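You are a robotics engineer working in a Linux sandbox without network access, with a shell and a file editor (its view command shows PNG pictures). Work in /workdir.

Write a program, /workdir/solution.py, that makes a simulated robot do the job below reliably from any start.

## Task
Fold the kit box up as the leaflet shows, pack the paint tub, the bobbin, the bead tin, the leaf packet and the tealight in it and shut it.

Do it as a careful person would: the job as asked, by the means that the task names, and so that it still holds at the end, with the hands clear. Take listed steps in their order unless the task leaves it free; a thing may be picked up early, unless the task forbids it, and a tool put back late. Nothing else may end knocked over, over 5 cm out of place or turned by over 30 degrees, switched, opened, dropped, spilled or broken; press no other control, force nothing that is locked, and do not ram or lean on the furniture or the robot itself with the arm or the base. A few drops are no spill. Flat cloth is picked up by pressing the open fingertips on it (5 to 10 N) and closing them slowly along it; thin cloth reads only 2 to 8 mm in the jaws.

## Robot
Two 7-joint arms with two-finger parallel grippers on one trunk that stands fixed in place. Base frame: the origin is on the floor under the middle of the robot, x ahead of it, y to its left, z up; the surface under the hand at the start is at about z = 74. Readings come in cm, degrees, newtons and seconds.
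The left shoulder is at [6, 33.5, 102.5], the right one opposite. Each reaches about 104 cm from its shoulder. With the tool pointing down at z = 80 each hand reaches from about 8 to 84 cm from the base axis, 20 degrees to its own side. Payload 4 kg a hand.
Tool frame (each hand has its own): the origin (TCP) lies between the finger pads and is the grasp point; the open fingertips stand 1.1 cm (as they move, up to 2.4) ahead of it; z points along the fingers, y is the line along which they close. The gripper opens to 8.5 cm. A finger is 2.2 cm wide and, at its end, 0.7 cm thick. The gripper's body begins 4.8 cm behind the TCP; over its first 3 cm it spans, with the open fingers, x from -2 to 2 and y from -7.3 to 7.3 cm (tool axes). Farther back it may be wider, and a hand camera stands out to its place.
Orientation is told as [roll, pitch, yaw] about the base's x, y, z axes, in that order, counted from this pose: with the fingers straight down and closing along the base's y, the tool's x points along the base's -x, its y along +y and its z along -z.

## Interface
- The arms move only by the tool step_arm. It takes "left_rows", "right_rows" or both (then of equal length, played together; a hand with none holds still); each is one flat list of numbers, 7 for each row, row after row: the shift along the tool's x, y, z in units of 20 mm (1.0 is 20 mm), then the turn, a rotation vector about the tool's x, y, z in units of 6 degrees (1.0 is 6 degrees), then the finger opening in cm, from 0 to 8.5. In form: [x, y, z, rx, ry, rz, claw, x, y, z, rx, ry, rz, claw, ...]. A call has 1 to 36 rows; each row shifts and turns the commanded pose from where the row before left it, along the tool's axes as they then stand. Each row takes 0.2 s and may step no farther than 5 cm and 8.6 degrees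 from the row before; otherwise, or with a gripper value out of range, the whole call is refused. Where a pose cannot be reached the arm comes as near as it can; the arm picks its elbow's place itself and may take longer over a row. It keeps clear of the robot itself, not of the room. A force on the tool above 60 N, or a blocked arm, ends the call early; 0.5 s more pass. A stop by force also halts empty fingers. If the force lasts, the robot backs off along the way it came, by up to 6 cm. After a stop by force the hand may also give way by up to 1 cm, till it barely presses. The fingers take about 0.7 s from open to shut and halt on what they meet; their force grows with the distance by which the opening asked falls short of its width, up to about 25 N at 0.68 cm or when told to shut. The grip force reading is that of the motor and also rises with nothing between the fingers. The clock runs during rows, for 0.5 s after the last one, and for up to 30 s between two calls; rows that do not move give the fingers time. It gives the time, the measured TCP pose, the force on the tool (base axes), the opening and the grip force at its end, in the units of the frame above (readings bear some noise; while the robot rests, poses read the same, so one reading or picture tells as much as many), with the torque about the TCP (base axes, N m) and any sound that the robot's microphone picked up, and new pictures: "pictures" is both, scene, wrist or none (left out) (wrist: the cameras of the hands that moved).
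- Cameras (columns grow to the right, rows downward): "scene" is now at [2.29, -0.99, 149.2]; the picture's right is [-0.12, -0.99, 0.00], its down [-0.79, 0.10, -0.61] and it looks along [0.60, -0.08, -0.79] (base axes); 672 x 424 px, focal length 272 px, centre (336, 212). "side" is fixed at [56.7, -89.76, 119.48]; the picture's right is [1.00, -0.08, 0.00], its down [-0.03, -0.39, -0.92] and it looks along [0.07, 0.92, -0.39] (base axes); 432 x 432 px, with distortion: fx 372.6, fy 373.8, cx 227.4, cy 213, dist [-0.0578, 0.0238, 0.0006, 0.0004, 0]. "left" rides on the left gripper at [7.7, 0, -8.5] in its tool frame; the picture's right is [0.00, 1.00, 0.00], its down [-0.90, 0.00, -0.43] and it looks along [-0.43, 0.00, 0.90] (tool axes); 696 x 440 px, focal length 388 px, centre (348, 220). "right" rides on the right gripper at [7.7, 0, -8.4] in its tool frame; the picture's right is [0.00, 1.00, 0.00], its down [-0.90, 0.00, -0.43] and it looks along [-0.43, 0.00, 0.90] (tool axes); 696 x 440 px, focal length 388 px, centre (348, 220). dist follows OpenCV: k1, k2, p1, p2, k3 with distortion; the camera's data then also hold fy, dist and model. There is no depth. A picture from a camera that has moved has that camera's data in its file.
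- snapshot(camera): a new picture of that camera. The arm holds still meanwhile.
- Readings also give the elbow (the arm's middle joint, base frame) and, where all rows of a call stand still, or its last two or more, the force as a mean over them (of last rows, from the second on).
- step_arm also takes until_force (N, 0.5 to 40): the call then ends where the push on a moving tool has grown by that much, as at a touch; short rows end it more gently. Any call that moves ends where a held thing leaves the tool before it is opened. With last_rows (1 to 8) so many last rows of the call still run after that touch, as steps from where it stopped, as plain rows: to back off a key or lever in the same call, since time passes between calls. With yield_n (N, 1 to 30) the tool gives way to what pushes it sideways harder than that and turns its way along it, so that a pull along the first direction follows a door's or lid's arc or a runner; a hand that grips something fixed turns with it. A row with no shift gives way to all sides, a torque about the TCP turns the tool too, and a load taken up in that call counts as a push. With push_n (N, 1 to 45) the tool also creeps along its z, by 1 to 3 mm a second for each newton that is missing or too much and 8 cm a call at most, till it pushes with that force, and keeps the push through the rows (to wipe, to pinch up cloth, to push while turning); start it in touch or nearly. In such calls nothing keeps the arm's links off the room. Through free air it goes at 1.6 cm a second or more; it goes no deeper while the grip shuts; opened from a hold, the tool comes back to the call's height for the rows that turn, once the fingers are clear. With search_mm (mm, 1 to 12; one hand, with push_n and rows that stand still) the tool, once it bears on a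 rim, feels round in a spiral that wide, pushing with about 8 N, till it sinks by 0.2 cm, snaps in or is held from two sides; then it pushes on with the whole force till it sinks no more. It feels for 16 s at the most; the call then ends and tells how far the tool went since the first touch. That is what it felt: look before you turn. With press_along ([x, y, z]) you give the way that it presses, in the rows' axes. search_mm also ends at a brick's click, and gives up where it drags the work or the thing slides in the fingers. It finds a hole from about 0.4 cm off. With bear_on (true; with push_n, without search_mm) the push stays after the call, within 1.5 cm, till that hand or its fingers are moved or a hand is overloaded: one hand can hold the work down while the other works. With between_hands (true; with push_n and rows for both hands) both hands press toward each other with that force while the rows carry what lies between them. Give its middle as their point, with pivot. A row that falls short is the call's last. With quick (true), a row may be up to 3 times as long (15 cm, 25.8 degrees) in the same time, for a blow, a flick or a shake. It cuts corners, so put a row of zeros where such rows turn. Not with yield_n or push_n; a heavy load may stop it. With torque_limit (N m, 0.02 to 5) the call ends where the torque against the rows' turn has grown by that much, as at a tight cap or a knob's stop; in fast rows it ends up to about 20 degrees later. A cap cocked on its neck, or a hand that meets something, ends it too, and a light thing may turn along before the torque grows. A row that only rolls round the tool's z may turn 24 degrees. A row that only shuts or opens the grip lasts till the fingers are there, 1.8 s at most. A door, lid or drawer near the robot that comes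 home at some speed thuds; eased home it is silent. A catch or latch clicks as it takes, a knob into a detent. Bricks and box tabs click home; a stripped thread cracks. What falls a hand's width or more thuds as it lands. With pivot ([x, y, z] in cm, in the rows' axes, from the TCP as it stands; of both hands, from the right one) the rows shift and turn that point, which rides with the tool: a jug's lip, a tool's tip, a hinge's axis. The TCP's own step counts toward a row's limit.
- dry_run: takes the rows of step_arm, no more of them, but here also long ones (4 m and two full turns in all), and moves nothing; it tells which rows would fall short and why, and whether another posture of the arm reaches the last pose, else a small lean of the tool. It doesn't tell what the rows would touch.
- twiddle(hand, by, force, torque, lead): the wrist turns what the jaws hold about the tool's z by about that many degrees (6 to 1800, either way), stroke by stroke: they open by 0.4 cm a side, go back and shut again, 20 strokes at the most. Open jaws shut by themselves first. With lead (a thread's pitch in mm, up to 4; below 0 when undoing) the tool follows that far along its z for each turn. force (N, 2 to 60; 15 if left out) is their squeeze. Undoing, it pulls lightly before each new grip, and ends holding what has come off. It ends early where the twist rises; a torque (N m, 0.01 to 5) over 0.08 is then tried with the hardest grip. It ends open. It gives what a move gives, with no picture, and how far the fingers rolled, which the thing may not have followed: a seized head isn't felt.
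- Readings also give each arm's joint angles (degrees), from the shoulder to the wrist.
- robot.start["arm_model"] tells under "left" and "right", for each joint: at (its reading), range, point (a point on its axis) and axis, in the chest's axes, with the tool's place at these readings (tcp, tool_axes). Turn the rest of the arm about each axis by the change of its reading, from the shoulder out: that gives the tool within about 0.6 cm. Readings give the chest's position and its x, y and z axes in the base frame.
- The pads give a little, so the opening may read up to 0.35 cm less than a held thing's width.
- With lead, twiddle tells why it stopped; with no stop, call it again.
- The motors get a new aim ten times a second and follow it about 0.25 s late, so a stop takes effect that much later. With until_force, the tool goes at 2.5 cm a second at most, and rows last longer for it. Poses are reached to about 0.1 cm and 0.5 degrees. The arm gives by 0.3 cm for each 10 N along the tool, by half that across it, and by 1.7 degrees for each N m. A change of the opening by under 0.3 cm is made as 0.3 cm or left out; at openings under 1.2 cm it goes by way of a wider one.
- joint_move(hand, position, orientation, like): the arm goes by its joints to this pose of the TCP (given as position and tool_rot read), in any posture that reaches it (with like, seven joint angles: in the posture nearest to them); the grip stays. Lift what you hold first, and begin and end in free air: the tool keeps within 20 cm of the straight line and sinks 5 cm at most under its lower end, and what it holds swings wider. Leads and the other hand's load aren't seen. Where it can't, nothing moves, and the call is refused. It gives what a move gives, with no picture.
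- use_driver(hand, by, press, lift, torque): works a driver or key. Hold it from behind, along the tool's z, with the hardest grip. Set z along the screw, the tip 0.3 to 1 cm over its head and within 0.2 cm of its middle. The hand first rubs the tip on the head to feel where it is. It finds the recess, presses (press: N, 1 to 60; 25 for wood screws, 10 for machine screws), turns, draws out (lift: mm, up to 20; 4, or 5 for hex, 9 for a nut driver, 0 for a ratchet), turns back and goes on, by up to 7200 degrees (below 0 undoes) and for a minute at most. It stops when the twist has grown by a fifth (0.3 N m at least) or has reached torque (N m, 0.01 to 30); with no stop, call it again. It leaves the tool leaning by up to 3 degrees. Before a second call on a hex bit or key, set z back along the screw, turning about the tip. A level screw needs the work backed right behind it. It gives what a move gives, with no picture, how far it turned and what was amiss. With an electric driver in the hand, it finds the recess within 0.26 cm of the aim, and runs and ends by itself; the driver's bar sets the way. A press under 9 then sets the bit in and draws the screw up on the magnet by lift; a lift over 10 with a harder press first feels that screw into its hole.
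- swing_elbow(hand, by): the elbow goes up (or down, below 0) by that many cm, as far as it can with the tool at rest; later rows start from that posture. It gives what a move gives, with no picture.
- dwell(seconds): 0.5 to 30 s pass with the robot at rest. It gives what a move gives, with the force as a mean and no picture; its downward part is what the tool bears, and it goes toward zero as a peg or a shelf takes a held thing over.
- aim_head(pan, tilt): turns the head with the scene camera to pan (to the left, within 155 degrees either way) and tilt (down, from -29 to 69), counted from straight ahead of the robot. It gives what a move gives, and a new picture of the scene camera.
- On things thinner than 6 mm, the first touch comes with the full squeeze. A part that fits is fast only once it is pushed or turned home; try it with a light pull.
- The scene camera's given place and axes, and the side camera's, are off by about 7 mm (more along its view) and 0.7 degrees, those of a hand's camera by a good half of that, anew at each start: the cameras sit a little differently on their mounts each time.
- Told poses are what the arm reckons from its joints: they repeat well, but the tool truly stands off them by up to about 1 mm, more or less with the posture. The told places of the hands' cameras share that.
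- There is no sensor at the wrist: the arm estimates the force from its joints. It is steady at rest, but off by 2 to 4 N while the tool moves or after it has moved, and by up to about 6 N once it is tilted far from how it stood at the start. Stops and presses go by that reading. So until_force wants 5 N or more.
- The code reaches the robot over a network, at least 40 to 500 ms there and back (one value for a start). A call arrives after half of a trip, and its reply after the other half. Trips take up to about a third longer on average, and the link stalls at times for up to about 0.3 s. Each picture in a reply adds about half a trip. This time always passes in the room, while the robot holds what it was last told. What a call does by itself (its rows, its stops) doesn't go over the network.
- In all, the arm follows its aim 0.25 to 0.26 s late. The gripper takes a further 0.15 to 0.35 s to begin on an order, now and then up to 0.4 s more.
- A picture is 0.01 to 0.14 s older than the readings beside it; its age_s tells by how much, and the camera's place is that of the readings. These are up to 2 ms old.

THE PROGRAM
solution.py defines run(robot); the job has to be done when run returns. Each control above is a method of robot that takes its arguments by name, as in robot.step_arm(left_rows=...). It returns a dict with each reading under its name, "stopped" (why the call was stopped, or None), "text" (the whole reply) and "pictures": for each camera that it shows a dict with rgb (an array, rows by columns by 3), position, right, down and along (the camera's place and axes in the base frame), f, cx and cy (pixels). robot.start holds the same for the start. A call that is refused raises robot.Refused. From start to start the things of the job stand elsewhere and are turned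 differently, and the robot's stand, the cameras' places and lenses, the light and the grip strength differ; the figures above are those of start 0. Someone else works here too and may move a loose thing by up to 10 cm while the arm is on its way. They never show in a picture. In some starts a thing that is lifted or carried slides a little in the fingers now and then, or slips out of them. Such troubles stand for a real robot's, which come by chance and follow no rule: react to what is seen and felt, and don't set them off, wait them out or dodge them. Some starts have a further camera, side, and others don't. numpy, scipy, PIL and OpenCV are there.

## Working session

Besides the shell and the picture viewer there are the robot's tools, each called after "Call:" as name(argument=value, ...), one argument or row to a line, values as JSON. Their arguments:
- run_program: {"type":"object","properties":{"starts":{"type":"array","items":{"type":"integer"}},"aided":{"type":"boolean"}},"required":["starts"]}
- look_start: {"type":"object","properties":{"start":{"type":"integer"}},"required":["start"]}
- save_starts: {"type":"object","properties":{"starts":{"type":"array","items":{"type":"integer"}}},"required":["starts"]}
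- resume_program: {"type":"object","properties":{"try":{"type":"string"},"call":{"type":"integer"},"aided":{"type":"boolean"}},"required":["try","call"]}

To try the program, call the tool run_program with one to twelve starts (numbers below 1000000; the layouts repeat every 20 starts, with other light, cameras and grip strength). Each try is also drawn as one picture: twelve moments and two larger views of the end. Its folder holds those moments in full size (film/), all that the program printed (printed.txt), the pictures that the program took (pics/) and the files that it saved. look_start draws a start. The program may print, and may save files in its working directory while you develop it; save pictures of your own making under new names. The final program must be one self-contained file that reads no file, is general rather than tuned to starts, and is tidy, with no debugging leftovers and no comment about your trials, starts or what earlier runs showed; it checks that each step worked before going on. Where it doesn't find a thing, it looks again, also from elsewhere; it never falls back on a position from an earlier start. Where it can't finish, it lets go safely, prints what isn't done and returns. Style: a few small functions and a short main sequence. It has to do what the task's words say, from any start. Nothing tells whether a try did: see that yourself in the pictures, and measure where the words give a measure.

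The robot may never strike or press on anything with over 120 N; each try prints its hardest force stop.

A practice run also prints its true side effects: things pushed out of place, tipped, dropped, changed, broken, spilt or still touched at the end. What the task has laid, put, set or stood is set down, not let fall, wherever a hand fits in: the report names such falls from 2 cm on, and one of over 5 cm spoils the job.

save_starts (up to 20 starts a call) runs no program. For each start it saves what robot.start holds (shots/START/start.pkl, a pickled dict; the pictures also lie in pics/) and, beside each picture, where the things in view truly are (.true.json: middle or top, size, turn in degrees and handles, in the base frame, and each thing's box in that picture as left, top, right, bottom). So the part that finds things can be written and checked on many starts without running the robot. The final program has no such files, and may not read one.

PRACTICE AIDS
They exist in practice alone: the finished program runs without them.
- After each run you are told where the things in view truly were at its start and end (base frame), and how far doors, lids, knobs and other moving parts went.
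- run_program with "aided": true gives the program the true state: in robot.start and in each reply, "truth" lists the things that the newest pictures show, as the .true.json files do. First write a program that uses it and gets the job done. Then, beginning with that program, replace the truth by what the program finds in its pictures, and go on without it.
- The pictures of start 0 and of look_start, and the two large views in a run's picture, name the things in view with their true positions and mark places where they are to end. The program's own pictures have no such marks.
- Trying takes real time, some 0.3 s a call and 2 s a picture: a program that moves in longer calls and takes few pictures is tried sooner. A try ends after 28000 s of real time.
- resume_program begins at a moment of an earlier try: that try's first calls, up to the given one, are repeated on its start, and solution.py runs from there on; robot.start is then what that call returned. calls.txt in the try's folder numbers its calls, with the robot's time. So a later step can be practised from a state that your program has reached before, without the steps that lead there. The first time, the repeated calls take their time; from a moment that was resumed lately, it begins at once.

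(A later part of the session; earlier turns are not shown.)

```bash
cd /workdir && wc -l sol.py && sed -n 1,340p sol.py
```

```text
1008 sol.py
"""Fold the kit box as its leaflet shows, pack the five goods in it and shut it.

Lengths are in cm and angles in degrees. Poses are given in the box's frame: the origin lies on the table under
the middle of the box's floor, x points to the lid, y to the left and z up.
"""
import re
from collections import namedtuple
from contextlib import contextmanager
from functools import partial
from itertools import product

import cv2
import numpy as np
from scipy.optimize import least_squares
from scipy.spatial.transform import Rotation

# The robot
DOWN = np.diag([-1.0, 1.0, -1.0])
LEFT_SHOULDER = np.array([6.0, 33.5, 102.5])
POSTURE = [-55.0, 40.0, -90.0, 90.0, 40.0, 88.0, 145.0]     # elbow out, and the wrist free to turn a long way
WRIST_REACH = (27.0, 72.0)
FINGER = 1.1                # half of a finger's width
CAMERA_DOUBT = {"scene": [0.7, 0.7, 1.2, 0.7, 0.7, 0.7], "left": [0.4] * 6, "right": [0.4] * 6}

# The box
CARD = 0.25
BOARD = 0.9                 # thickness of the board under the goods
WALL = 5.1                  # height of the finished walls
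FLOOR_X, FLOOR_Y = 7.15, 9.65
EAR_X = 6.85
LID_WORK_X = 41.0           # with the box this near, the far end of its lid is in reach
TRAY_TILT = 40.0            # how far the tray stays tipped once its back crease is bent
PACKING_X = 45.5            # with the box this near, a finger gets behind the open lid

# Rims of the card's left half, each from front to back, and their height
RIMS = {
    "front": ([[(-17.4, 0.0), (-17.4, 3.2)], [(-17.2, 8.9), (-12.8, 9.3)]], CARD),
    "side": ([[(-12.55, 10.2), (-12.55, 13.3), (-10.7, 14.3), (-7.0, 14.3)], [(-6.7, 14.5), (6.7, 14.5)],
              [(7.0, 14.3), (10.7, 14.3), (12.55, 13.3), (12.55, 10.6)]], CARD),
    "wing": ([[(13.6, 10.7), (15.2, 12.05), (17.15, 13.2), (23.2, 13.2), (24.6, 9.5)]], CARD),
    "flap": ([[(25.5, 8.6), (29.4, 7.5), (29.4, 0.0)]], CARD),
    "tray foot": ([[(-6.88, 0.0), (-6.88, 9.0)]], 0.0),
    "tray top": ([[(-5.5, 9.53), (5.5, 9.53)]], 4.97),
}

# size: across the grip and along it; grip: height of the fingertips; place: x, y and the hand's yaw in the box;
# hue: range of its telling colour, none for white; purity: least saturation or whiteness; band: the colour's height
Good = namedtuple("Good", "name size height grip frail place hue purity band")
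GOODS = [
    Good("paint tub", (3.6, 3.6), 3.0, 1.0, False, (-1.3, 6.2, 90), (195, 220), 130, 2.5),
    Good("bobbin", (4.0, 4.0), 2.4, 0.5, False, (3.3, -2.7, 180), None, 180, 2.3),
    Good("bead tin", (4.6, 4.6), 2.2, 0.4, False, (3.0, 3.7, 180), (41, 65), 150, 1.8),
    Good("leaf packet", (3.6, 5.6), 2.0, 0.3, True, (-1.9, 0.0, 180), (105, 165), 80, 1.0),
    Good("tealight", (3.8, 3.8), 1.9, 0.3, True, (-0.7, -6.1, 90), (348, 372), 130, 0.9),
]
Spot = namedtuple("Spot", "x y z yaw")


class Trouble(Exception):
    """A step did not work."""


# ---------------------------------------------------------------- geometry

def unit(angle):
    return np.array([np.cos(np.radians(angle)), np.sin(np.radians(angle))])


def turn(x=0.0, y=0.0, z=0.0):
    return Rotation.from_rotvec([x, y, z], degrees=True).as_matrix()


def tool_axes(yaw, lean_x=0.0, lean_y=0.0):
    """Fingers down and turned by yaw, then the hand's body leant towards +x and +y."""
    return turn(-lean_y, lean_x) @ turn(z=yaw) @ DOWN


def tool_angles(axes, near_yaw):
    """The inverse of tool_axes."""
    up = -axes[:, 2]
    slope = max(np.hypot(*up[:2]), 1e-9)
    lean = np.degrees(np.arctan2(slope, up[2])) * up[:2] / slope
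    rest = tool_axes(0, *lean).T @ axes
    yaw = np.degrees(np.arctan2(rest[0, 1], rest[0, 0]))
    return near_yaw + (yaw - near_yaw + 180) % 360 - 180, *lean


def tip_length(gap):
    """How far the fingertips stand ahead of the TCP."""
    return np.sqrt(5.749 ** 2 - (gap / 2 - 0.55) ** 2) - 3.3


def pose(x, y, z, yaw, lean_x=0.0, lean_y=0.0, gap=0.0, touch=(0.0, 0.0)):
    """The pose that puts the fingertips' point `touch` (tool x and y) at x, y, z."""
    tip = np.array([x, y, z]) - tool_axes(yaw, lean_x, lean_y)[:, :2] @ touch
    return np.array([*tip, yaw, lean_x, lean_y, gap])


def shifted(goal, x=0.0, y=0.0, z=0.0):
    return goal + [x, y, z, 0, 0, 0, 0]


def about_back_crease(points, tilt):
    crease = np.array([FLOOR_X, 0, CARD / 2])
    return crease + (points - crease) @ turn(y=tilt).T


class Box:
    """Where the box lies in the base frame."""

    def __init__(self, x, y, yaw, table):
        self.x, self.y, self.yaw, self.table = x, y, yaw, table
        self.origin, self.axes = np.array([x, y, table]), turn(z=yaw)

    def world(self, points):
        return self.origin + np.asarray(points) @ self.axes.T

    def local(self, points):
        return (np.asarray(points) - self.origin) @ self.axes


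# ---------------------------------------------------------------- hands

class Hand:
    """One arm. It keeps the commanded pose, since rows count from there."""

    def __init__(self, cell, name, side):
        self.cell, self.name, self.side = cell, name, side
        self.yaw, self.gap = 0.0, min(float(self.read("grip_width")), 8.5)
        self.sync()

    def read(self, what):
        return np.array(self.cell.reading[f"{self.name}_{what}"])

    def force(self):
        return self.read("contact_force") @ self.cell.box.axes

    def sync(self):
        self.tcp = self.read("position")
        self.axes = Rotation.from_euler("xyz", self.read("tool_rot"), degrees=True).as_matrix() @ DOWN

    def aim(self, gap=None):
        """The commanded pose."""
        box, gap = self.cell.box, self.gap if gap is None else gap
        tip = box.local(self.tcp + self.axes[:, 2] * tip_length(gap))
        return np.array([*tip, *tool_angles(box.axes.T @ self.axes, self.yaw), gap])

    def lag(self):
        """How far the hand stays behind its aim."""
        return (self.tcp - self.read("position")) @ self.cell.box.axes

    def row(self, goal):
        axes = self.cell.box.axes @ tool_axes(*goal[3:6])
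        tcp = self.cell.box.world(goal[:3]) - axes[:, 2] * tip_length(goal[6])
        shift = (tcp - self.tcp) @ self.axes / 2
        twist = Rotation.from_matrix(self.axes.T @ axes).as_rotvec(degrees=True) / 6
        self.tcp, self.axes, self.yaw, self.gap = tcp, axes, goal[3], goal[6]
        return [float(value) for value in (*shift, *twist, goal[6])]

    def move(self, *goals, step=3.0, twist=7.5, **options):
        """Go through the poses. Returns False where until_force ended the move."""
        path, rows = [], []
        for goal in goals:
            start = self.aim(goal[6])
            way = goal - start
            count = max(np.linalg.norm(way[:3]) / step, (abs(way[3]) + np.hypot(*way[4:6])) / twist, 0.5)
            for between in np.linspace(start, goal, int(np.ceil(count - 1e-6)) + 1)[1:]:
                path.append(between)
                rows.append(self.row(between))
        for first in range(0, len(rows), 36):
            reply = self.cell.call("step_arm", **{self.name + "_rows": sum(rows[first:first + 36], [])}, **options)
            stop = reply["stopped"] or ""
            if stop or "out of reach" in reply["text"]:
                self.yaw = path[first][3] + (path[min(first + 35, len(path) - 1)][3] - path[first][3]) / 2
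                self.cell.left.sync()
                self.cell.right.sync()
                if "left the tool" in stop:
                    done = first + int(re.search(r"row (\d+)", stop).group(1))
                    return self.move(*path[done - 1:], **options)
                if "changed by" in stop:
                    return False
                raise Trouble(f"the {self.name} hand could not move on: {stop or 'out of reach'}")
        if np.linalg.norm(self.force()) < 3.5:
            self.tcp = self.read("position")
        return True

    def touch(self, goal, force=5, step=0.2):
        """Go towards a pose till something is met, and tell whether it was."""
        return not self.move(goal, step=step, until_force=force)

    def grip(self, gap):
        self.move(self.aim(gap))

    def reach(self, goal, height):
        """Go to a pose by way of the given height."""
        start = self.aim()
        self.move(shifted(start, z=max(height - start[2], 0)), shifted(goal, z=max(height - goal[2], 0)), goal)

    def press(self, goal, force):
        """Bear down on a point till release."""
        inward = LEFT_SHOULDER[:2] * [1, self.side] - self.tcp[:2]
        ease = 0.011 * force * inward / np.linalg.norm(inward) @ self.cell.box.axes[:2, :2]
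        rows = [shifted(goal, *(share * ease)) for share in (0, 0, 0, 0, 0.5, 1, 1)]
        self.move(*rows, push_n=force, bear_on=True, press_along=list(-self.axes[2]))
        self.sync()

    def release(self):
        self.move(shifted(self.aim(), z=6))
        self.sync()

    def park(self, x=0.0, yaw=None, height=12.0):
        self.reach(pose(x, 19 * self.side, height, self.yaw if yaw is None else yaw, 0, 10 * self.side), height)


# ---------------------------------------------------------------- eyes

def rim_marks(rims, tilt):
    """Points along the rims, as (name, side) pairs name them, and the way out of the card at each."""
    points, normals = [], []
    for name, side in rims:
        lines, z = RIMS[name]
        for line in map(np.array, lines):
            for a, b in zip(line, line[1:]):
                length = np.linalg.norm(b - a)
                for x, y in np.linspace(a, b, int(length / 0.5) + 2)[1:-1]:
                    points.append((x, y * side, z))
                    normals.append(((a[1] - b[1]) / length, (b[0] - a[0]) / length * side, 0))
    return about_back_crease(np.array(points), tilt), np.array(normals)


def both(*names):
    return {(name, side) for name in names for side in (1, -1)}


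class View:
    """A picture and the place of its camera, set right by the camera's mounting error."""

    def __init__(self, name, picture, error):
        self.name, self.picture = name, picture
        self.rgb = np.ascontiguousarray(picture["rgb"], np.uint8)
        red, _, blue = np.moveaxis(self.rgb.astype(np.float32), 2, 0)
        self.teal = np.clip(0.5 + 2.5 * (blue - red - 4) / (blue + red + 20), 0, 1)
        self.centre = np.array([picture["cx"], picture["cy"]]) - 0.5
        self.correct(error)

    def correct(self, error):
        axes = np.column_stack([self.picture[key] for key in ("right", "down", "along")])
        self.position, self.axes = self.picture["position"] + axes @ error[:3], axes @ turn(*error[3:])

    def project(self, points):
        ahead = (points - self.position) @ self.axes
        return self.centre + self.picture["f"] * ahead[..., :2] / np.maximum(ahead[..., 2:], 1e-3)

    def on_plane(self, pixels, z):
        rays = np.insert((pixels - self.centre) / self.picture["f"], 2, 1, axis=-1) @ self.axes.T
        return self.position + rays * ((z - self.position[2]) / rays[..., 2])[..., None]

    def sample(self, image, points, outside=np.nan):
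        """The image's values at a two-dimensional array of points."""
        pixels = np.clip(self.project(points), -1e4, 1e4).astype(np.float32)
        return cv2.remap(image, pixels, None, cv2.INTER_LINEAR, borderValue=outside)

    def find_rims(self, box, points, normals, span):
        """Pixels where the card ends within span of the marks, and which marks they belong to."""
        steps = np.linspace(-span - 0.6, span + 0.6, int((span + 0.6) * 40) + 1)
        teal = self.sample(self.teal, box.world(points[:, None] + steps[:, None] * normals[:, None]))
        ends = (teal[:, :-1] >= 0.5) & (teal[:, 1:] < 0.5) & (abs(steps[:-1]) <= span)
        best = np.where(ends, abs(steps[:-1]), np.inf).argmin(1)
        before, after = (teal[np.arange(len(best)), np.clip(best + k, 0, len(steps) - 1)] for k in (0, 1))
        clear = np.array([row[max(k - 12, 0):k + 1].max() - row[k:k + 12].min() for row, k in zip(teal, best)])
        good = ends.any(1) & (clear > 0.7)
        offset = steps[best[good]] + 0.05 * (before[good] - 0.5) / (before[good] - after[good])
        return self.project(box.world(points[good] + offset[:, None] * normals[good])), good


class Cell:
    """The robot, and what it knows of the box and of its cameras."""

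    def __init__(self, robot):
        self.robot, self.reading = robot, robot.start
        self.box = Box(0.0, 0.0, 0.0, 74.0)
        self.rims, self.tilt = both("front", "side", "wing", "flap"), 0.0
        self.errors = {name: np.zeros(6) for name in CAMERA_DOUBT}
        self.clicks = 0
        self.left, self.right = Hand(self, "left", 1), Hand(self, "right", -1)

    def call(self, control, **arguments):
        self.reading = getattr(self.robot, control)(**arguments)
        self.clicks += "".join(re.findall(r"heard:.*", self.reading["text"])).count("click")
        return self.reading

    def look(self, *cameras):
        return [View(name, self.robot.snapshot(camera=name)["pictures"][name], self.errors[name])
                for name in cameras]

    def likely_places(self, views, middle):
        """The few best rough places for the box within 12 cm of a point."""
        points, normals = rim_marks(self.rims, self.tilt)
        shifts = np.mgrid[-12:13, -12:13, 0:1].reshape(3, -1).T[:, None]
        scored, places = [], []
        for yaw in range(-32, 33, 4):
            box = Box(*middle[:2], yaw, self.box.table)
            inner, outer = box.world(points - normals) + shifts, box.world(points + normals) + shifts
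            score = sum(np.nansum(v.sample(v.teal, inner) - v.sample(v.teal, outer), axis=1) for v in views)
            scored += [(score[k], *(box.origin + shifts[k, 0])[:2], yaw) for k in score.argsort()[-40:]]
        for _, x, y, yaw in sorted(scored, reverse=True):
            if all(np.hypot(x - place.x, y - place.y) + abs(yaw - place.yaw) / 6 > 3 for place in places):
                places.append(Box(x, y, yaw, self.box.table))
        return places[:5]

    def fit(self, views, box, spans, calibrate=False):
        """Fit a box, and on request the cameras too, to the rims seen. Also tells how many marks pin it down."""
        points, normals = rim_marks(self.rims, self.tilt)
        names = list(CAMERA_DOUBT) if calibrate else []

        def misfit(values):
            guess = Box(*values[:3], box.table)
            self.errors.update(zip(names, values[3:].reshape(-1, 6)))
            gaps = []
            for view, (pixels, good) in zip(views, found):
                view.correct(self.errors[view.name])
                seen = guess.local(view.on_plane(pixels, box.table + points[good, 2]))
                gaps.append(((seen - points[good]) * normals[good]).sum(1))
            doubts = [0.1 * self.errors[name] / CAMERA_DOUBT[name] for name in names]
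            return np.concatenate([*gaps, *doubts, 0.05 * (values[:3] - start[:3])])

        for span in spans:
            found = [view.find_rims(box, points, normals, span) for view in views]
            start = np.concatenate([[box.x, box.y, box.yaw], *(self.errors[name] for name in names)])
            values = least_squares(misfit, start, loss="cauchy", f_scale=span / 5).x
            box = Box(*values[:3], box.table)
        ways = np.concatenate([normals[good] for _, good in found])
        return box, (ways[abs(misfit(values)[:len(ways)]) < 0.2, :2] ** 2).sum(0).min()

    def track(self):
        """Look where the box is now, and tell whether it was seen."""
        views = self.look("scene", "left", "right")
        best, pins = self.fit(views, self.box, (1.0, 0.4))
        for place in self.likely_places(views, self.box.origin):
            other, other_pins = self.fit(views, place, (1.5, 0.8, 0.4))
```

```bash
cd /workdir && sed -n 340,700p sol.py
```

```text
            other, other_pins = self.fit(views, place, (1.5, 0.8, 0.4))
            if other_pins > pins + 5:
                best, pins = other, other_pins
        if pins >= 10:
            self.box = best
        return pins >= 10

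    def locate(self):
        """Track the box; where it is not seen, look again with both hands elsewhere."""
        for x in (None, 16, 0, -10):
            for hand in (self.left, self.right) if x is not None else ():
                hand.park(x, 270 * hand.side, 18)
            if self.track():
                return
        raise Trouble("the box is not to be seen")

    def edge_angle(self, hand, edge, low, high, clear=0.55):
        """The angle at which a hand's camera shows a panel's brown cut edge; low, where it shows none.

        edge(angle, inset) gives a line of points on the panel, that far in from its edge.
        """
        angles = np.arange(low, high)
        lines = [np.array([edge(angle, inset) for angle in angles]) for inset in (0.8, 0)]
        for _ in range(2):
            view, = self.look(hand.name)
            face, cut = (view.sample(view.teal, self.box.world(points)) for points in lines)
            contrast = np.nan_to_num(face - cut).mean(1)
            if contrast.max() > clear:
                return angles[contrast.argmax()]
            self.track()
        return low


def find_blank(cell):
    """Find the flat box with the head camera."""
    for pan in (0, -40, 40):
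        cell.call("aim_head", pan=pan, tilt=57)
        view, = cell.look("scene")
        count, _, stats, centres = cv2.connectedComponentsWithStats((view.teal > 0.9).astype(np.uint8))
        for label in np.argsort(-stats[1:, cv2.CC_STAT_AREA])[:2] + 1:
            middle = view.on_plane(centres[label], cell.box.table) - (4, 0, 0)
            box, pins = cell.fit([view], cell.likely_places([view], middle)[0], (2.0, 1.0))
            if pins > 15:
                return box
    raise Trouble("the flat box is not to be seen")


def survey(cell):
    """Find the box, feel the table's height, and learn from views all round how the cameras sit."""
    for hand in (cell.left, cell.right):
        cell.call("joint_move", hand=hand.name, position=[45, 38 * hand.side, 100], orientation=[0, 0, 0],
                  like=POSTURE)
        hand.sync()
        hand.grip(0)
    cell.box = find_blank(cell)
    cell.call("aim_head", pan=float(np.degrees(np.arctan2(cell.box.y + 5, cell.box.x))), tilt=58)
    views = cell.look("scene")
    cell.right.reach(pose(0, -2, 2.5, 0), 16)
    if not cell.right.touch(pose(0, -2, -2, 0)):
        raise Trouble("no table was felt under the box")
    cell.box = Box(cell.box.x, cell.box.y, cell.box.yaw, cell.box.table + cell.right.aim()[2] - CARD)
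    for hand in (cell.right, cell.left):
        for yaw, x, z in ((0, -2, 10), (90, 0, 18), (180, 0, 10), (270, 4, 18)):
            hand.reach(pose(x, 6 * hand.side, z, yaw * hand.side, -5, 17 * hand.side), 10)
            views += cell.look(hand.name)
        hand.park()
    cell.box, _ = cell.fit(views, cell.box, (2.5, 1.2, 0.6, 0.4), calibrate=True)


# ---------------------------------------------------------------- folding

@contextmanager
def held_down(cell, hand, goal, force):
    """Hold the box to the table with one finger."""
    for _ in range(3):
        cell.locate()
        before = cell.box.origin
        hand.reach(shifted(goal, z=1), max(goal[2] + 4, 9))
        hand.press(shifted(goal, z=0.8), force)
        cell.track()
        if np.linalg.norm(cell.box.origin - before) < 1 and hand.force()[2] > force / 2:
            break
        hand.release()
    else:
        raise Trouble("the box could not be held down")
    yield
    hand.release()
    hand.park(goal[0])


class Panel:
    """A flat panel, worked with the side of the fingers at one point of its crease."""

    def __init__(self, name, crease, outward, length, yaw, lean_x=0.0):
        self.name, self.crease, self.outward = name, np.array(crease, float), np.array(outward, float)
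        self.length, self.yaw, self.lean_x = length, yaw, lean_x
        self.table = 0.0

    def pose(self, out, up, lean=0.0, gap=0.0):
        face = -FINGER * round(tool_axes(self.yaw)[:2, 0] @ self.outward)
        lower_finger = -gap / 2 * np.sign(round(tool_axes(self.yaw, self.lean_x)[2, 1], 3))
        lean_x, lean_y = lean * self.outward + (self.lean_x, 0)
        x, y = self.crease + out * self.outward
        return pose(x, y, self.table + up, self.yaw, lean_x, lean_y, gap, (face, lower_finger))

    def pushing(self, angle):
        """The pose in which the fingers hold the panel at this angle."""
        (cos, sin), under = unit(angle), 0.85
        if angle < 90:
            r = self.length - np.interp(angle, [40, 80], [0.4, 0])
            return self.pose(r * cos + CARD / 2 * sin, max(0.25, CARD / 2 + r * sin - under))
        r = self.length - under
        lean = np.interp(angle, [90, 130], [0, 15])
        return self.pose(r * cos + CARD / 2 * sin, CARD / 2 + r * sin - CARD / 2 * cos, lean)

    def edge(self, angle, inset):
        out, up = (self.length - inset) * unit(angle)
        return [(*(self.crease + out * self.outward + along * self.outward[::-1]), CARD / 2 + up)
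                for along in np.linspace(-2.3, 2.3, 30)]

    def angle(self, hand):
        """Look from above how far the panel stands up."""
        x, y = self.crease + self.outward * (2.5, 1)
        hand.reach(pose(x, y, 12, 270 * hand.side, self.lean_x, gap=6), 12)
        return hand.cell.edge_angle(hand, self.edge, 0, 130)


def pry(hand, panel, extra=0.0):
    """Drag a panel's free edge up by friction, so that it stays ajar. Parted fingers grip it better."""
    length, at = panel.length, partial(panel.pose, gap=2.0)
    for bite in (0.9, 1.2, 1.5):
        panel.table = 0.0
        hand.reach(at(length + 0.7, 0.7), 8)
        if not hand.touch(at(length + 0.7, -0.6)):
            raise Trouble(f"no table was felt beside the {panel.name}")
        panel.table = (hand.aim() - at(length, 0))[2]
        met = hand.touch(at(length - 1.0, 0), force=7)
        miss = (hand.aim() - at(length, 0))[:2] @ panel.outward
        if met and abs(miss) < 0.6:
            arc = [(length - bite) * unit(a) + (miss, extra * min(a / 20, 1)) for a in (0, *np.linspace(0, 50, 15))]
            hand.move(*(at(*point) for point in arc), step=0.5)
            lifted = hand.force()[:2] @ panel.outward > 4.5
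            out, up = length * unit(50)
            hand.move(at(out + 1, up + extra + 0.5), at(length + 0.6, up - 0.5), step=1.5)
            if lifted:
                return
        hand.reach(at(length + 0.7, 10), 10)
        hand.cell.track()
    raise Trouble(f"the {panel.name} would not come off the table")


def fold(hand, panel, bend, least):
    """Pry a panel up and bend it well past the least angle at which it is to rest, since it springs back."""
    angle = 0
    for bend in (bend, bend + 2, bend + 4):
        if angle < 12:
            pry(hand, panel)
        else:
            hand.reach(panel.pose(panel.length + 0.6, 3), 8)
        hand.move(panel.pose(panel.length + 0.6, 0.25), step=1.5)
        hand.move(*(panel.pushing(a) for a in (15, *np.linspace(15, bend, int(bend / 5)))), step=0.5)
        for _ in range(3):
            hand.move(*[shifted(panel.pushing(bend), *np.clip(hand.lag(), -1, 1))] * 3, step=0.3)
        back = [panel.pushing(a) for a in np.linspace(bend, 90, 7)]
        hand.move(*back, panel.pose(2.5, panel.length), panel.pose(2.5, panel.length + 3), step=1)
        angle = panel.angle(hand)
        if angle >= least:
            return
    raise Trouble(f"the {panel.name} would not stay up")


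def side_panel(hand):
    return Panel(f"{hand.name} side", (0, FLOOR_Y * hand.side), (0, hand.side), 4.85, 270 * hand.side)


def floor_hold(cell, hand):
    return held_down(cell, hand, pose(0, 5 * hand.side, CARD, 270 * hand.side, 0, 22 * hand.side), 28)


def fold_sides(cell):
    for hand, holder in ((cell.right, cell.left), (cell.left, cell.right)):
        with floor_hold(cell, holder):
            fold(hand, side_panel(hand), 149, 78)
            cell.rims -= {("side", hand.side)}
            hand.park()


def fold_ear(hand, end):
    """Swing the front (-1) or back (1) ear far inwards, so that it comes to rest square to its side.

    The hand turns along and pushes low down, or the side would tip in and the ear catch in the floor's crease.
    """
    def pushing(angle, z):
        cos, sin = unit(angle)
        x, y = EAR_X + 4.2 * cos + CARD / 2 * sin, FLOOR_Y + 0.4 - 4.2 * sin + CARD / 2 * cos
        yaw = 180 + end * (90 - max(angle, -20))
        return pose(x * end, y * hand.side, z, yaw * hand.side, min(-8 * end, 0), 10 * hand.side,
                    touch=(-FINGER * end, 0))

    hand.reach(pushing(-50, 1.7), 8)
    swing = [pushing(angle, np.interp(angle, [20, 100], [1.7, 2.6])) for angle in np.linspace(-50, 166, 32)]
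    if hand.move(*swing, step=1, until_force=10):
        hand.move(*swing[-1:] * 6, *(pushing(angle, 3) for angle in np.linspace(166, 70, 7)), step=2)


def ear_edge(side, end, side_angle, angle, inset):
    points = []
    for x, inward in np.outer(np.linspace(1.5, 3.8, 30), unit(angle)):
        out, up = (4.65 - inset) * unit(side_angle) + inward * unit(side_angle + 90)
        points.append(((EAR_X + x) * end, (FLOOR_Y + out) * side, CARD / 2 + up))
    return points


def fold_ear_pair(hand):
    """Fold both ears of one side in, and push that side upright again."""
    side, ends = side_panel(hand), (-1, 1)
    for _ in range(3):
        for end in ends:
            fold_ear(hand, end)
        hand.reach(side.pose(2.8, 4), 8)
        hand.move(*[side.pose(0.05, 4)] * 3, side.pose(1.5, 4), step=0.5)
        side_angle = side.angle(hand)
        ends = [end for end in (-1, 1)
                if hand.cell.edge_angle(hand, partial(ear_edge, hand.side, end, side_angle), -40, 140) < 81]
        if not ends:
            return
    raise Trouble(f"the {hand.name} ears would not stay in")


def fold_ears(cell):
    for hand, holder in ((cell.left, cell.right), (cell.right, cell.left)):
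        with floor_hold(cell, holder):
            fold_ear_pair(hand)
            hand.park()


FRONT_Y = 4.5               # where the left hand works on the front wall


def inner_wall_point(wall, bend, r):
    """x and z on the inner wall's back, r from its crease, with the front wall up and the rest bent on."""
    point = 4.85 * unit(wall) + 0.75 * unit(wall + 0.75 * bend) + r * unit(wall + bend)
    out, up = point + CARD / 2 * unit(wall + bend - 90)
    return -FLOOR_X - out, CARD / 2 + up


def raise_front(cell):
    """Stand the front wall up and start the two creases at its top."""
    hand = cell.left

    def finger(x, z):
        return pose(x, FRONT_Y, z, 0, touch=(-FINGER, 0))

    def at_edge(wall, bend):
        x, z = inner_wall_point(wall, bend, 4.65)
        return finger(x + 0.4, z - np.interp(wall, [35, 55], [1.2, 1.6]))

    def at_back(wall, bend, r):
        return finger(*inner_wall_point(wall, bend, r))

    pry(hand, Panel("front wall", (-12, FRONT_Y), (-1, 0), 5.7, 0), extra=0.5)
    cell.rims -= both("front")
    hand.park(-12)
    cell.track()
    hand.reach(finger(-18.7, 0.3), 8)
    hand.move(finger(-17, 0.3), step=0.5)
    hand.move(*(at_edge(*state) for state in ((2, 20), (5, 27), (9, 33), (14, 38))),
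              *(at_edge(wall, 40) for wall in range(20, 61, 5)),
              *(at_back(wall, 40, 2.9) for wall in range(65, 96, 5)), step=1)
    hand.move(*(at_back(92, bend, np.interp(bend, [40, 70], [2.9, 3.6])) for bend in range(45, 76, 5)),
              *[at_back(92, 75, 3.6)] * 10, step=0.5)
    hand.move(at_back(92, 40, 3.4), at_back(70, 35, 3.4), at_back(40, 20, 3.4), finger(-17, 11), step=1.5)


def roll_inner_wall(cell):
    """Roll the inner wall down with one finger, while the other backs the front wall."""
    hand, r = cell.left, 4.0
    wide = r + 1.5

    def far_finger(x, z, gap=wide, thickness=0.7):
        return pose(x, FRONT_Y, z, 90, gap=gap, touch=(0, -gap / 2 - thickness))

    def hanging(angle):
        cos, sin = unit(angle)
        x = -6.42 + r * sin + CARD / 2 * cos
        z = np.interp(angle, [50, 90], [4.75, 5.1]) - r * cos + CARD / 2 * sin
        return far_finger(x, z, x + np.interp(angle, [40, 70], [7.35, 7.95]), 0)

    hand.park(-12)
    cell.track()
    hand.reach(far_finger(-15, 11), 11)
    hand.move(far_finger(-14, 7.5))
    hand.move(*(far_finger(*inner_wall_point(wall, 35, 2.9)) for wall in range(45, 96, 5)),
              *(far_finger(*inner_wall_point(92, bend, np.interp(bend, [40, 85], [2.9, r + 0.6])))
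                for bend in range(40, 86, 5)), step=1)
    hand.move(*map(hanging, range(88, 19, -4)), step=0.5)


def lock_front(cell):
    """Pinch and rock the two walls together, then press on their top till the tabs click into the floor."""
    hand, clicks = cell.left, cell.clicks

    def pinching(lean, width, gap=0.0):
        return pose(-7.3, FRONT_Y, 1.2, 90, -lean, gap=gap, touch=(0, width / 2))

    for _ in range(3):
        hand.move(*[pinching(0, 2.0)] * 3)
        for rock in range(6):
            for lean in (6, -3):
                hand.move(*[pinching(lean, hand.read("grip_width"))] * 2, twist=1.5)
            if rock > 1 and hand.read("grip_width") < 1.1:
                break
        hand.grip(3)
        hand.reach(pose(-6.3, FRONT_Y, 9, 90, gap=3), 9)
        hand.grip(0)
        hand.move(pose(-6.3, FRONT_Y, WALL + 0.9, 90))
        hand.press(pose(-6.3, FRONT_Y, WALL + 0.7, 90), 18)
        hand.release()
        if cell.clicks > clicks:
            return
        hand.grip(6)
        hand.move(pose(-5.5, FRONT_Y, 9, 90, gap=6))
        hand.move(pose(-5.5, FRONT_Y, 1.2, 90, gap=6), step=0.5, until_force=12)
        hand.move(pinching(0, 3.0, 3.0), step=0.5)
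    raise Trouble("the inner wall's tabs did not click")


def fold_front(cell):
    cell.left.park(-12, 0)
    with held_down(cell, cell.right, pose(4, 2, CARD, -180, 15, -22), 28):
        raise_front(cell)
        roll_inner_wall(cell)
        lock_front(cell)
        cell.left.park(8, 270)
    cell.rims |= both("tray foot", "tray top")


def pinch_front(hand, goal):
    """Take the front wall between the fingers, coming along the tool's axis."""
    away = -8 * tool_axes(*goal[3:6])[:, 2]
    wide = goal + [0, 0, 0, 0, 0, 0, 6]
    hand.reach(shifted(wide, *away), 12)
    hand.move(wide, step=1.5)
    hand.move(goal, goal)
    hand.grip(0)
    if not 0.6 < hand.read("grip_width") < 1.4:
        raise Trouble("the front wall is not between the fingers")


def slide_box(cell, goal, x):
    """Slide the pinched box to this distance from the robot, square to it, and let it go."""
    hand = cell.left
    cell.box = Box(x, cell.box.y, 0, cell.box.table)
    hand.move(goal, step=1, twist=2)
    hand.grip(4)
    hand.move(shifted(hand.aim(), *(-8 * tool_axes(*goal[3:6])[:, 2])), step=2)


def tray_tilt(cell):
    """Look how far the tray is tipped up over its back crease."""
    def edge(tilt, inset):
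```

```bash
cd /workdir && sed -n 700,1100p sol.py
```

```text
    def edge(tilt, inset):
        return about_back_crease(np.linspace((-5, -9.75, 4.97 - inset), (-1, -9.75, 4.97 - inset), 40), tilt)

    cell.right.reach(pose(3, -11, 20, -270, 0, -10, gap=6), 20)
    return cell.edge_angle(cell.right, edge, 0, 90)


def tip_tray(hand):
    def pushing(tilt, bite=0.55):
        return pose(*about_back_crease(np.array([-7.3 + bite, -1, 2.2]), tilt), 0, touch=(-FINGER, 0))

    hand.reach(pushing(0, -1.2), 9)
    hand.move(pushing(0, 0), pushing(0), *map(pushing, range(0, 21, 2)), step=0.5)
    if hand.move(*map(pushing, range(24, 93, 4)), step=1, until_force=25):
        hand.move(*[pushing(92)] * 8, *(pushing(tilt, 0.3) for tilt in range(88, 55, -4)), pushing(56, -1), step=1)
    hand.move(shifted(hand.aim(), x=-2, z=2.5), step=1)


def fold_back(cell):
    """Bend the back wall's crease by tipping the tray up over it, while the lid is held flat."""
    wall = pose(-6.78, FRONT_Y, 2, 90)
    cell.locate()
    pinch_front(cell.left, wall)
    slide_box(cell, wall, LID_WORK_X)
    cell.left.park(8, 270)
    cell.right.park(-4, 0)
    with lid_hold(cell, cell.left, 1.5):
        cell.rims -= both("tray foot", "tray top")
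        tip_tray(cell.right)
        if tray_tilt(cell) < 30:
            raise Trouble("the back wall's crease did not give")


def lid_hold(cell, hand, y):
    return held_down(cell, hand, pose(18.5, y, CARD, 270 * hand.side, 0, 25 * hand.side), 35)


def fold_lid_edges(cell):
    """The flap stays springy, since it is what holds the lid shut; the wings are to stand square."""
    cell.right.park(20, 0)
    for hand, holder, y in ((cell.right, cell.left, 1.5), (cell.left, cell.right, -3)):
        with lid_hold(cell, holder, y):
            if hand is cell.right:
                hand.move(pose(27, -12, 10, 0))
                fold(hand, Panel("lid's flap", (25.4, 0), (1, 0), 4.0, 0), 100, 45)
                cell.rims -= both("flap")
                hand.park(20, -270)
            fold(hand, Panel(f"{hand.name} wing", (19.5, 9.2 * hand.side), (0, hand.side), 4.05, 270 * hand.side,
                             -10), 156, 82)
            cell.rims -= {("wing", hand.side)}
            hand.park(19)


def set_tray_down(cell):
    """Rock the tray back on to its floor, which lifts the lid."""
    def pinching(tilt):
        axes = turn(y=tilt) @ tool_axes(90, 0, 40)
        return pose(*about_back_crease(np.array([-6.78, 3, 2.6]), tilt), *tool_angles(axes, 90))

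    hand = cell.left
    cell.rims, cell.tilt = both("tray foot", "tray top"), TRAY_TILT
    cell.tilt = tray_tilt(cell)
    cell.right.park(8, -270, 20)
    hand.park(8, 90, 20)
    pinch_front(hand, pinching(cell.tilt))
    hand.move(*map(pinching, np.linspace(cell.tilt, 0, 9)), step=1.5, twist=4)
    cell.tilt = 0.0
    slide_box(cell, pinching(0), PACKING_X)
    hand.park(-2, 0)
    cell.locate()


# ---------------------------------------------------------------- packing

def blobs(view, good):
    """The outlines of the patches that have a good's colour, from its purest shade to its faintest."""
    hue, saturation, value = cv2.split(cv2.cvtColor(cv2.blur(view.rgb, (3, 3)), cv2.COLOR_RGB2HSV_FULL))
    for share in (1.0, 0.8, 0.65, 0.5):
        if good.hue:
            mask = ((hue * 1.406 - good.hue[0]) % 360 <= np.ptp(good.hue)) & (saturation > share * good.purity)
        else:
            mask = (saturation < 45) & (value > share * good.purity)
        mask = cv2.morphologyEx(mask.astype(np.uint8), cv2.MORPH_CLOSE, np.ones((3, 3)))
        for contour in cv2.findContours(mask, cv2.RETR_EXTERNAL, cv2.CHAIN_APPROX_NONE)[0]:
            hull = cv2.convexHull(contour)[:, 0]
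            whole = hull.min() > 1 and (hull.max(0) < np.array(mask.shape[::-1]) - 2).all()
            if whole and cv2.contourArea(contour) > max(0.7 * cv2.contourArea(hull), 60):
                yield hull


def ground_under(cell, view, x, y):
    """The height of what a good stands on: the box's floor, the wooden table or the grey board."""
    if in_box(Spot(x, y, 0, 0)):
        return CARD
    ring = np.array([[(x, y, BOARD) + 3.3 * np.append(unit(angle), 0) for angle in range(0, 360, 10)]])
    return 0.0 if np.nanmedian(view.sample(view.teal, cell.box.world(ring))) < 0.2 else BOARD


def spot_good(cell, good, views):
    """Where a good stands according to the first view that shows it, or None."""
    def measure(view, hull, ground):
        outline = cell.box.local(view.on_plane(hull, cell.box.table + ground + good.band))[:, :2]
        (x, y), sides, angle = cv2.minAreaRect(outline.astype(np.float32))
        return np.abs(np.sort(sides) - good.size).max(), Spot(x, y, ground, angle + 90 * (sides[0] < sides[1]))

    for view in views:
        found = []
        for hull in blobs(view, good):
            _, spot = measure(view, hull, BOARD)
            if -22 < spot.x < 36 and -30 < spot.y < 55:
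                found.append(measure(view, hull, ground_under(cell, view, spot.x, spot.y)))
        if found and min(found)[0] < 0.6 + 0.8 * (good.height - good.band):
            return min(found)[1]
    return None


def find_good(cell, good):
    """Look for a good from where the hand is, and then from other places."""
    for lookout in (None, (-4, 28), (-4, 5), (10, 38), (-12, 18)):
        if lookout:
            cell.left.reach(pose(*lookout, 22, 0, 0, 15), 11)
        spot = spot_good(cell, good, cell.look("left", "scene"))
        if spot:
            return spot
    raise Trouble(f"the {good.name} is not to be seen")


def in_box(spot):
    return abs(spot.x) < FLOOR_X - 1.5 and abs(spot.y) < FLOOR_Y - 1.5


def in_place(good, spot):
    return np.hypot(spot.x - good.place[0], spot.y - good.place[1]) < 1.5


def finger_room(good, spots, yaw):
    """How far the open fingers beside a good would stay from the tray's walls and from the other goods."""
    points = np.array([spots[good][:2] + along * unit(yaw) + side * (good.size[0] / 2 + out) * unit(yaw + 90)
                       for along in (-FINGER, 0, FINGER) for side in (-1, 1) for out in (0.5, 1.2, 1.9)])
    gaps = [abs((abs(points) - (EAR_X, FLOOR_Y)).max(1)).min() - 0.4]
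    for other in set(spots) - {good}:
        offsets, way, half = points - spots[other][:2], unit(spots[other].yaw), np.ptp(other.size) / 2
        offsets -= np.outer(np.clip(offsets @ way, -1.4 * half, 1.4 * half), way)
        gaps.append(np.linalg.norm(offsets, axis=1).min() - other.size[0] / 2)
    return min(gaps)


def choose_grip(cell, good, spots, liked_yaw):
    """A yaw that leaves the fingers room, and the least lean with which the hand gets to the good and its place."""
    def reached(x, y, yaw, lean):
        wrists = [cell.box.world([x, y, z] - 33.4 * tool_axes(yaw, *(lean * unit(yaw)))[:, 2]) for z in (1, 9)]
        return all(WRIST_REACH[0] < np.linalg.norm(wrist - LEFT_SHOULDER) < WRIST_REACH[1] for wrist in wrists)

    spot = spots[good]
    yaws = [(spot.yaw + 20) % 180 - 20 + half for half in (0, 180)] if np.ptp(good.size) else range(0, 271, 15)
    grips = [(yaw, lean) for lean in (0, 8, 16, 24, 32) for yaw in sorted(yaws, key=lambda yaw: abs(yaw - liked_yaw))
             if reached(spot.x, spot.y, yaw, lean) and reached(*good.place, lean)]
    if not grips:
        raise Trouble(f"the {good.name} is out of reach")
    return max(grips, key=lambda grip: min(finger_room(good, spots, grip[0]), 0.6))


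def clasp(hand, good):
    """Close on a good till it is felt. A millimetre too far already dents a frail one, so feel the way there."""
    width = good.size[0]
    for squeeze in [0.09] * 5 + list(np.arange(0.1, 0.55, 0.03)) if good.frail else [0.3]:
        hand.grip(width - squeeze)
        if hand.read("finger_force") > 0.8:
            return True
        hand.grip(width + 0.5)
    return False


def carry(cell, good, spots, liked_yaw, least_room):
    """Try once to take a good to its place in the box."""
    def holding(x, y, z, yaw, gap):
        return pose(x, y, z + good.grip, yaw, *(lean * unit(yaw)), gap=gap)

    hand, far, wide, high = cell.left, spots[good], good.size[0] + 2.2, WALL + 1.3
    yaw, lean = choose_grip(cell, good, spots, liked_yaw)
    hand.reach(holding(far.x, far.y, high + 1.4, yaw, wide), 10)
    near = spot_good(cell, good, cell.look("left"))
    if not near or np.hypot(near.x - far.x, near.y - far.y) > 2 or in_place(good, near):
        return
    if np.ptp(good.size):
        yaw += (near.yaw - yaw + 90) % 180 - 90
    if finger_room(good, {**spots, good: near}, yaw) < least_room:
        return
    hand.move(holding(near.x, near.y, near.z + good.height + 0.4, yaw, wide))
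    if hand.touch(holding(near.x, near.y, near.z + 0.4, yaw, wide), force=7, step=0.5) or not clasp(hand, good):
        return
    x, y, place_yaw = good.place
    for goal in ((near.x, near.y, high, yaw), (x, 17, high, place_yaw), (x, y, high, place_yaw)):
        hand.move(holding(*goal, hand.gap), step=2)
        if hand.read("finger_force") < 0.5 and not good.frail:
            return
    hand.touch(holding(x, y, CARD, place_yaw, hand.gap), force=6, step=0.5)
    hand.grip(good.size[0] + 0.6)


def pack_goods(cell):
    """Pack the goods, and go on till a look at all of them finds each in its place."""
    hand = cell.left
    cell.right.park(8, -180, 16)
    for least_room in (0, -0.3, -1):
        spots = {good: find_good(cell, good) for good in GOODS}
        if all(in_place(*item) for item in spots.items()):
            return
        for good, extra_turn in product(GOODS, (0, 0, 60, -60)):
            if not in_place(good, spots[good]):
                carry(cell, good, spots, good.place[2] + extra_turn, least_room)
                hand.move(shifted(hand.aim(), z=max(11 - hand.aim()[2], 0)), step=1.5)
                spots[good] = find_good(cell, good)
        hand.reach(pose(1, 0, 15, 0, 0, 10, gap=8), 11)
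    for good, spot in spots.items():
        if not in_box(spot):
            raise Trouble(f"the {good.name} could not be packed")


# ---------------------------------------------------------------- shutting

def lid_point(wall, bend, r, flap=0.0, flap_r=0.0):
    """x and z on the lid's outside, with the back wall up and the lid and its flap bent on by these angles."""
    lid = wall + bend
    point = 4.95 * unit(wall) + r * unit(lid) + flap_r * unit(lid + flap) + CARD / 2 * unit(lid + flap - 90)
    return point + (FLOOR_X, CARD / 2)


def tuck_flap(cell):
    """Push the lid over from behind, slide on over its edge, and bend the flap in behind the front wall."""
    hand = cell.right

    def finger(point, face, y=FRONT_Y):
        return pose(point[0], y, point[1], -180, 0, -15, touch=(face * FINGER, 0))

    def behind(wall, bend):
        if wall + bend < 90:
            return finger(lid_point(wall, bend, 13.4) - (0, 2.1), -1, 0)
        return finger(lid_point(wall, bend, 11.3) + (0, 0.2), -1, np.interp(wall + bend, [100, 150], [0, FRONT_Y]))

    hand.reach(shifted(behind(22, 0), y=-14), 12)
    hand.move(behind(22, 0))
    hand.move(*(behind(wall, max(0, wall / 3 - 15)) for wall in range(25, 77, 3)),
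              *(behind(min(90, 70.5 + bend / 2), bend) for bend in range(15, 61, 5)), step=1)
    hand.move(*(finger(lid_point(90, 65, 13.3, 53, r) + (0, 0.2), 1) for r in (0, 2)), step=0.7)
    hand.move(finger((-5.7, 8.7), 1), finger((-4.7, 7.8), 1), step=0.4)
    hand.move(finger((-4.75, 6.6), 1), step=0.4)
    if hand.force()[2] < 12:
        hand.move(finger((-5.3, 5.6), 1), step=0.4)
    tucked = hand.force()[2] < 12
    hand.move(*[shifted(hand.aim(), x=-1.3, z=0.1)] * 3, step=0.4)
    hand.reach(finger((-8.5, 13), 0), 13)
    return tucked


def lid_angle(cell):
    """Look from the left how far the lid is bent down; it is shut at 90 degrees."""
    def edge(bend, inset):
        return [np.insert(lid_point(90, bend, r), 1, inset - 9.2) for r in np.linspace(10, 12.5, 30)]

    cell.left.reach(pose(-4, 12, 16, 270, 0, 30, gap=6), 12)
    return cell.edge_angle(cell.left, edge, 60, 100, clear=0.35)


def shut_box(cell):
    hand = cell.right
    for _ in range(3):
        cell.left.park(-8, 0)
        with held_down(cell, cell.left, pose(-7.5, 8.3, WALL, 0, 0, 40), 22):
            tucked = tuck_flap(cell)
        if tucked:
            hand.reach(pose(-3.5, 0, 8, -180), 13)
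            hand.touch(pose(-3.5, 0, WALL, -180), force=10, step=0.3)
        hand.park(8, -180, 16)
        if tucked and lid_angle(cell) > 85:
            return
    raise Trouble("the lid would not stay shut")


# ---------------------------------------------------------------- the job

def let_go(cell):
    """Set down what a hand holds, and lift both hands clear."""
    for hand in (cell.left, cell.right):
        try:
            hand.sync()
            if hand.read("finger_force") > 10 and hand.read("grip_width") > 0.5:
                if hand.read("grip_width") > 3:
                    hand.touch(shifted(hand.aim(), z=-hand.aim()[2]), force=6, step=0.5)
                hand.grip(min(hand.read("grip_width") + 1.5, 8.5))
            hand.move(shifted(hand.aim(), z=max(18 - hand.aim()[2], 0)), step=1.5)
        except (Trouble, cell.robot.Refused) as trouble:
            print(f"While letting go: {trouble}.")


STEPS = [survey, fold_sides, fold_ears, fold_front, fold_back, fold_lid_edges, set_tray_down, pack_goods, shut_box]


def run(robot):
    cell = Cell(robot)
    for index, step in enumerate(STEPS):
        try:
            step(cell)
        except Exception as trouble:
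            print(f"Stopped: {trouble}.")
            print("Not done:", ", ".join(rest.__name__.replace("_", " ") for rest in STEPS[index:]))
            let_go(cell)
            return
    print("The box is folded, packed and shut.")
```

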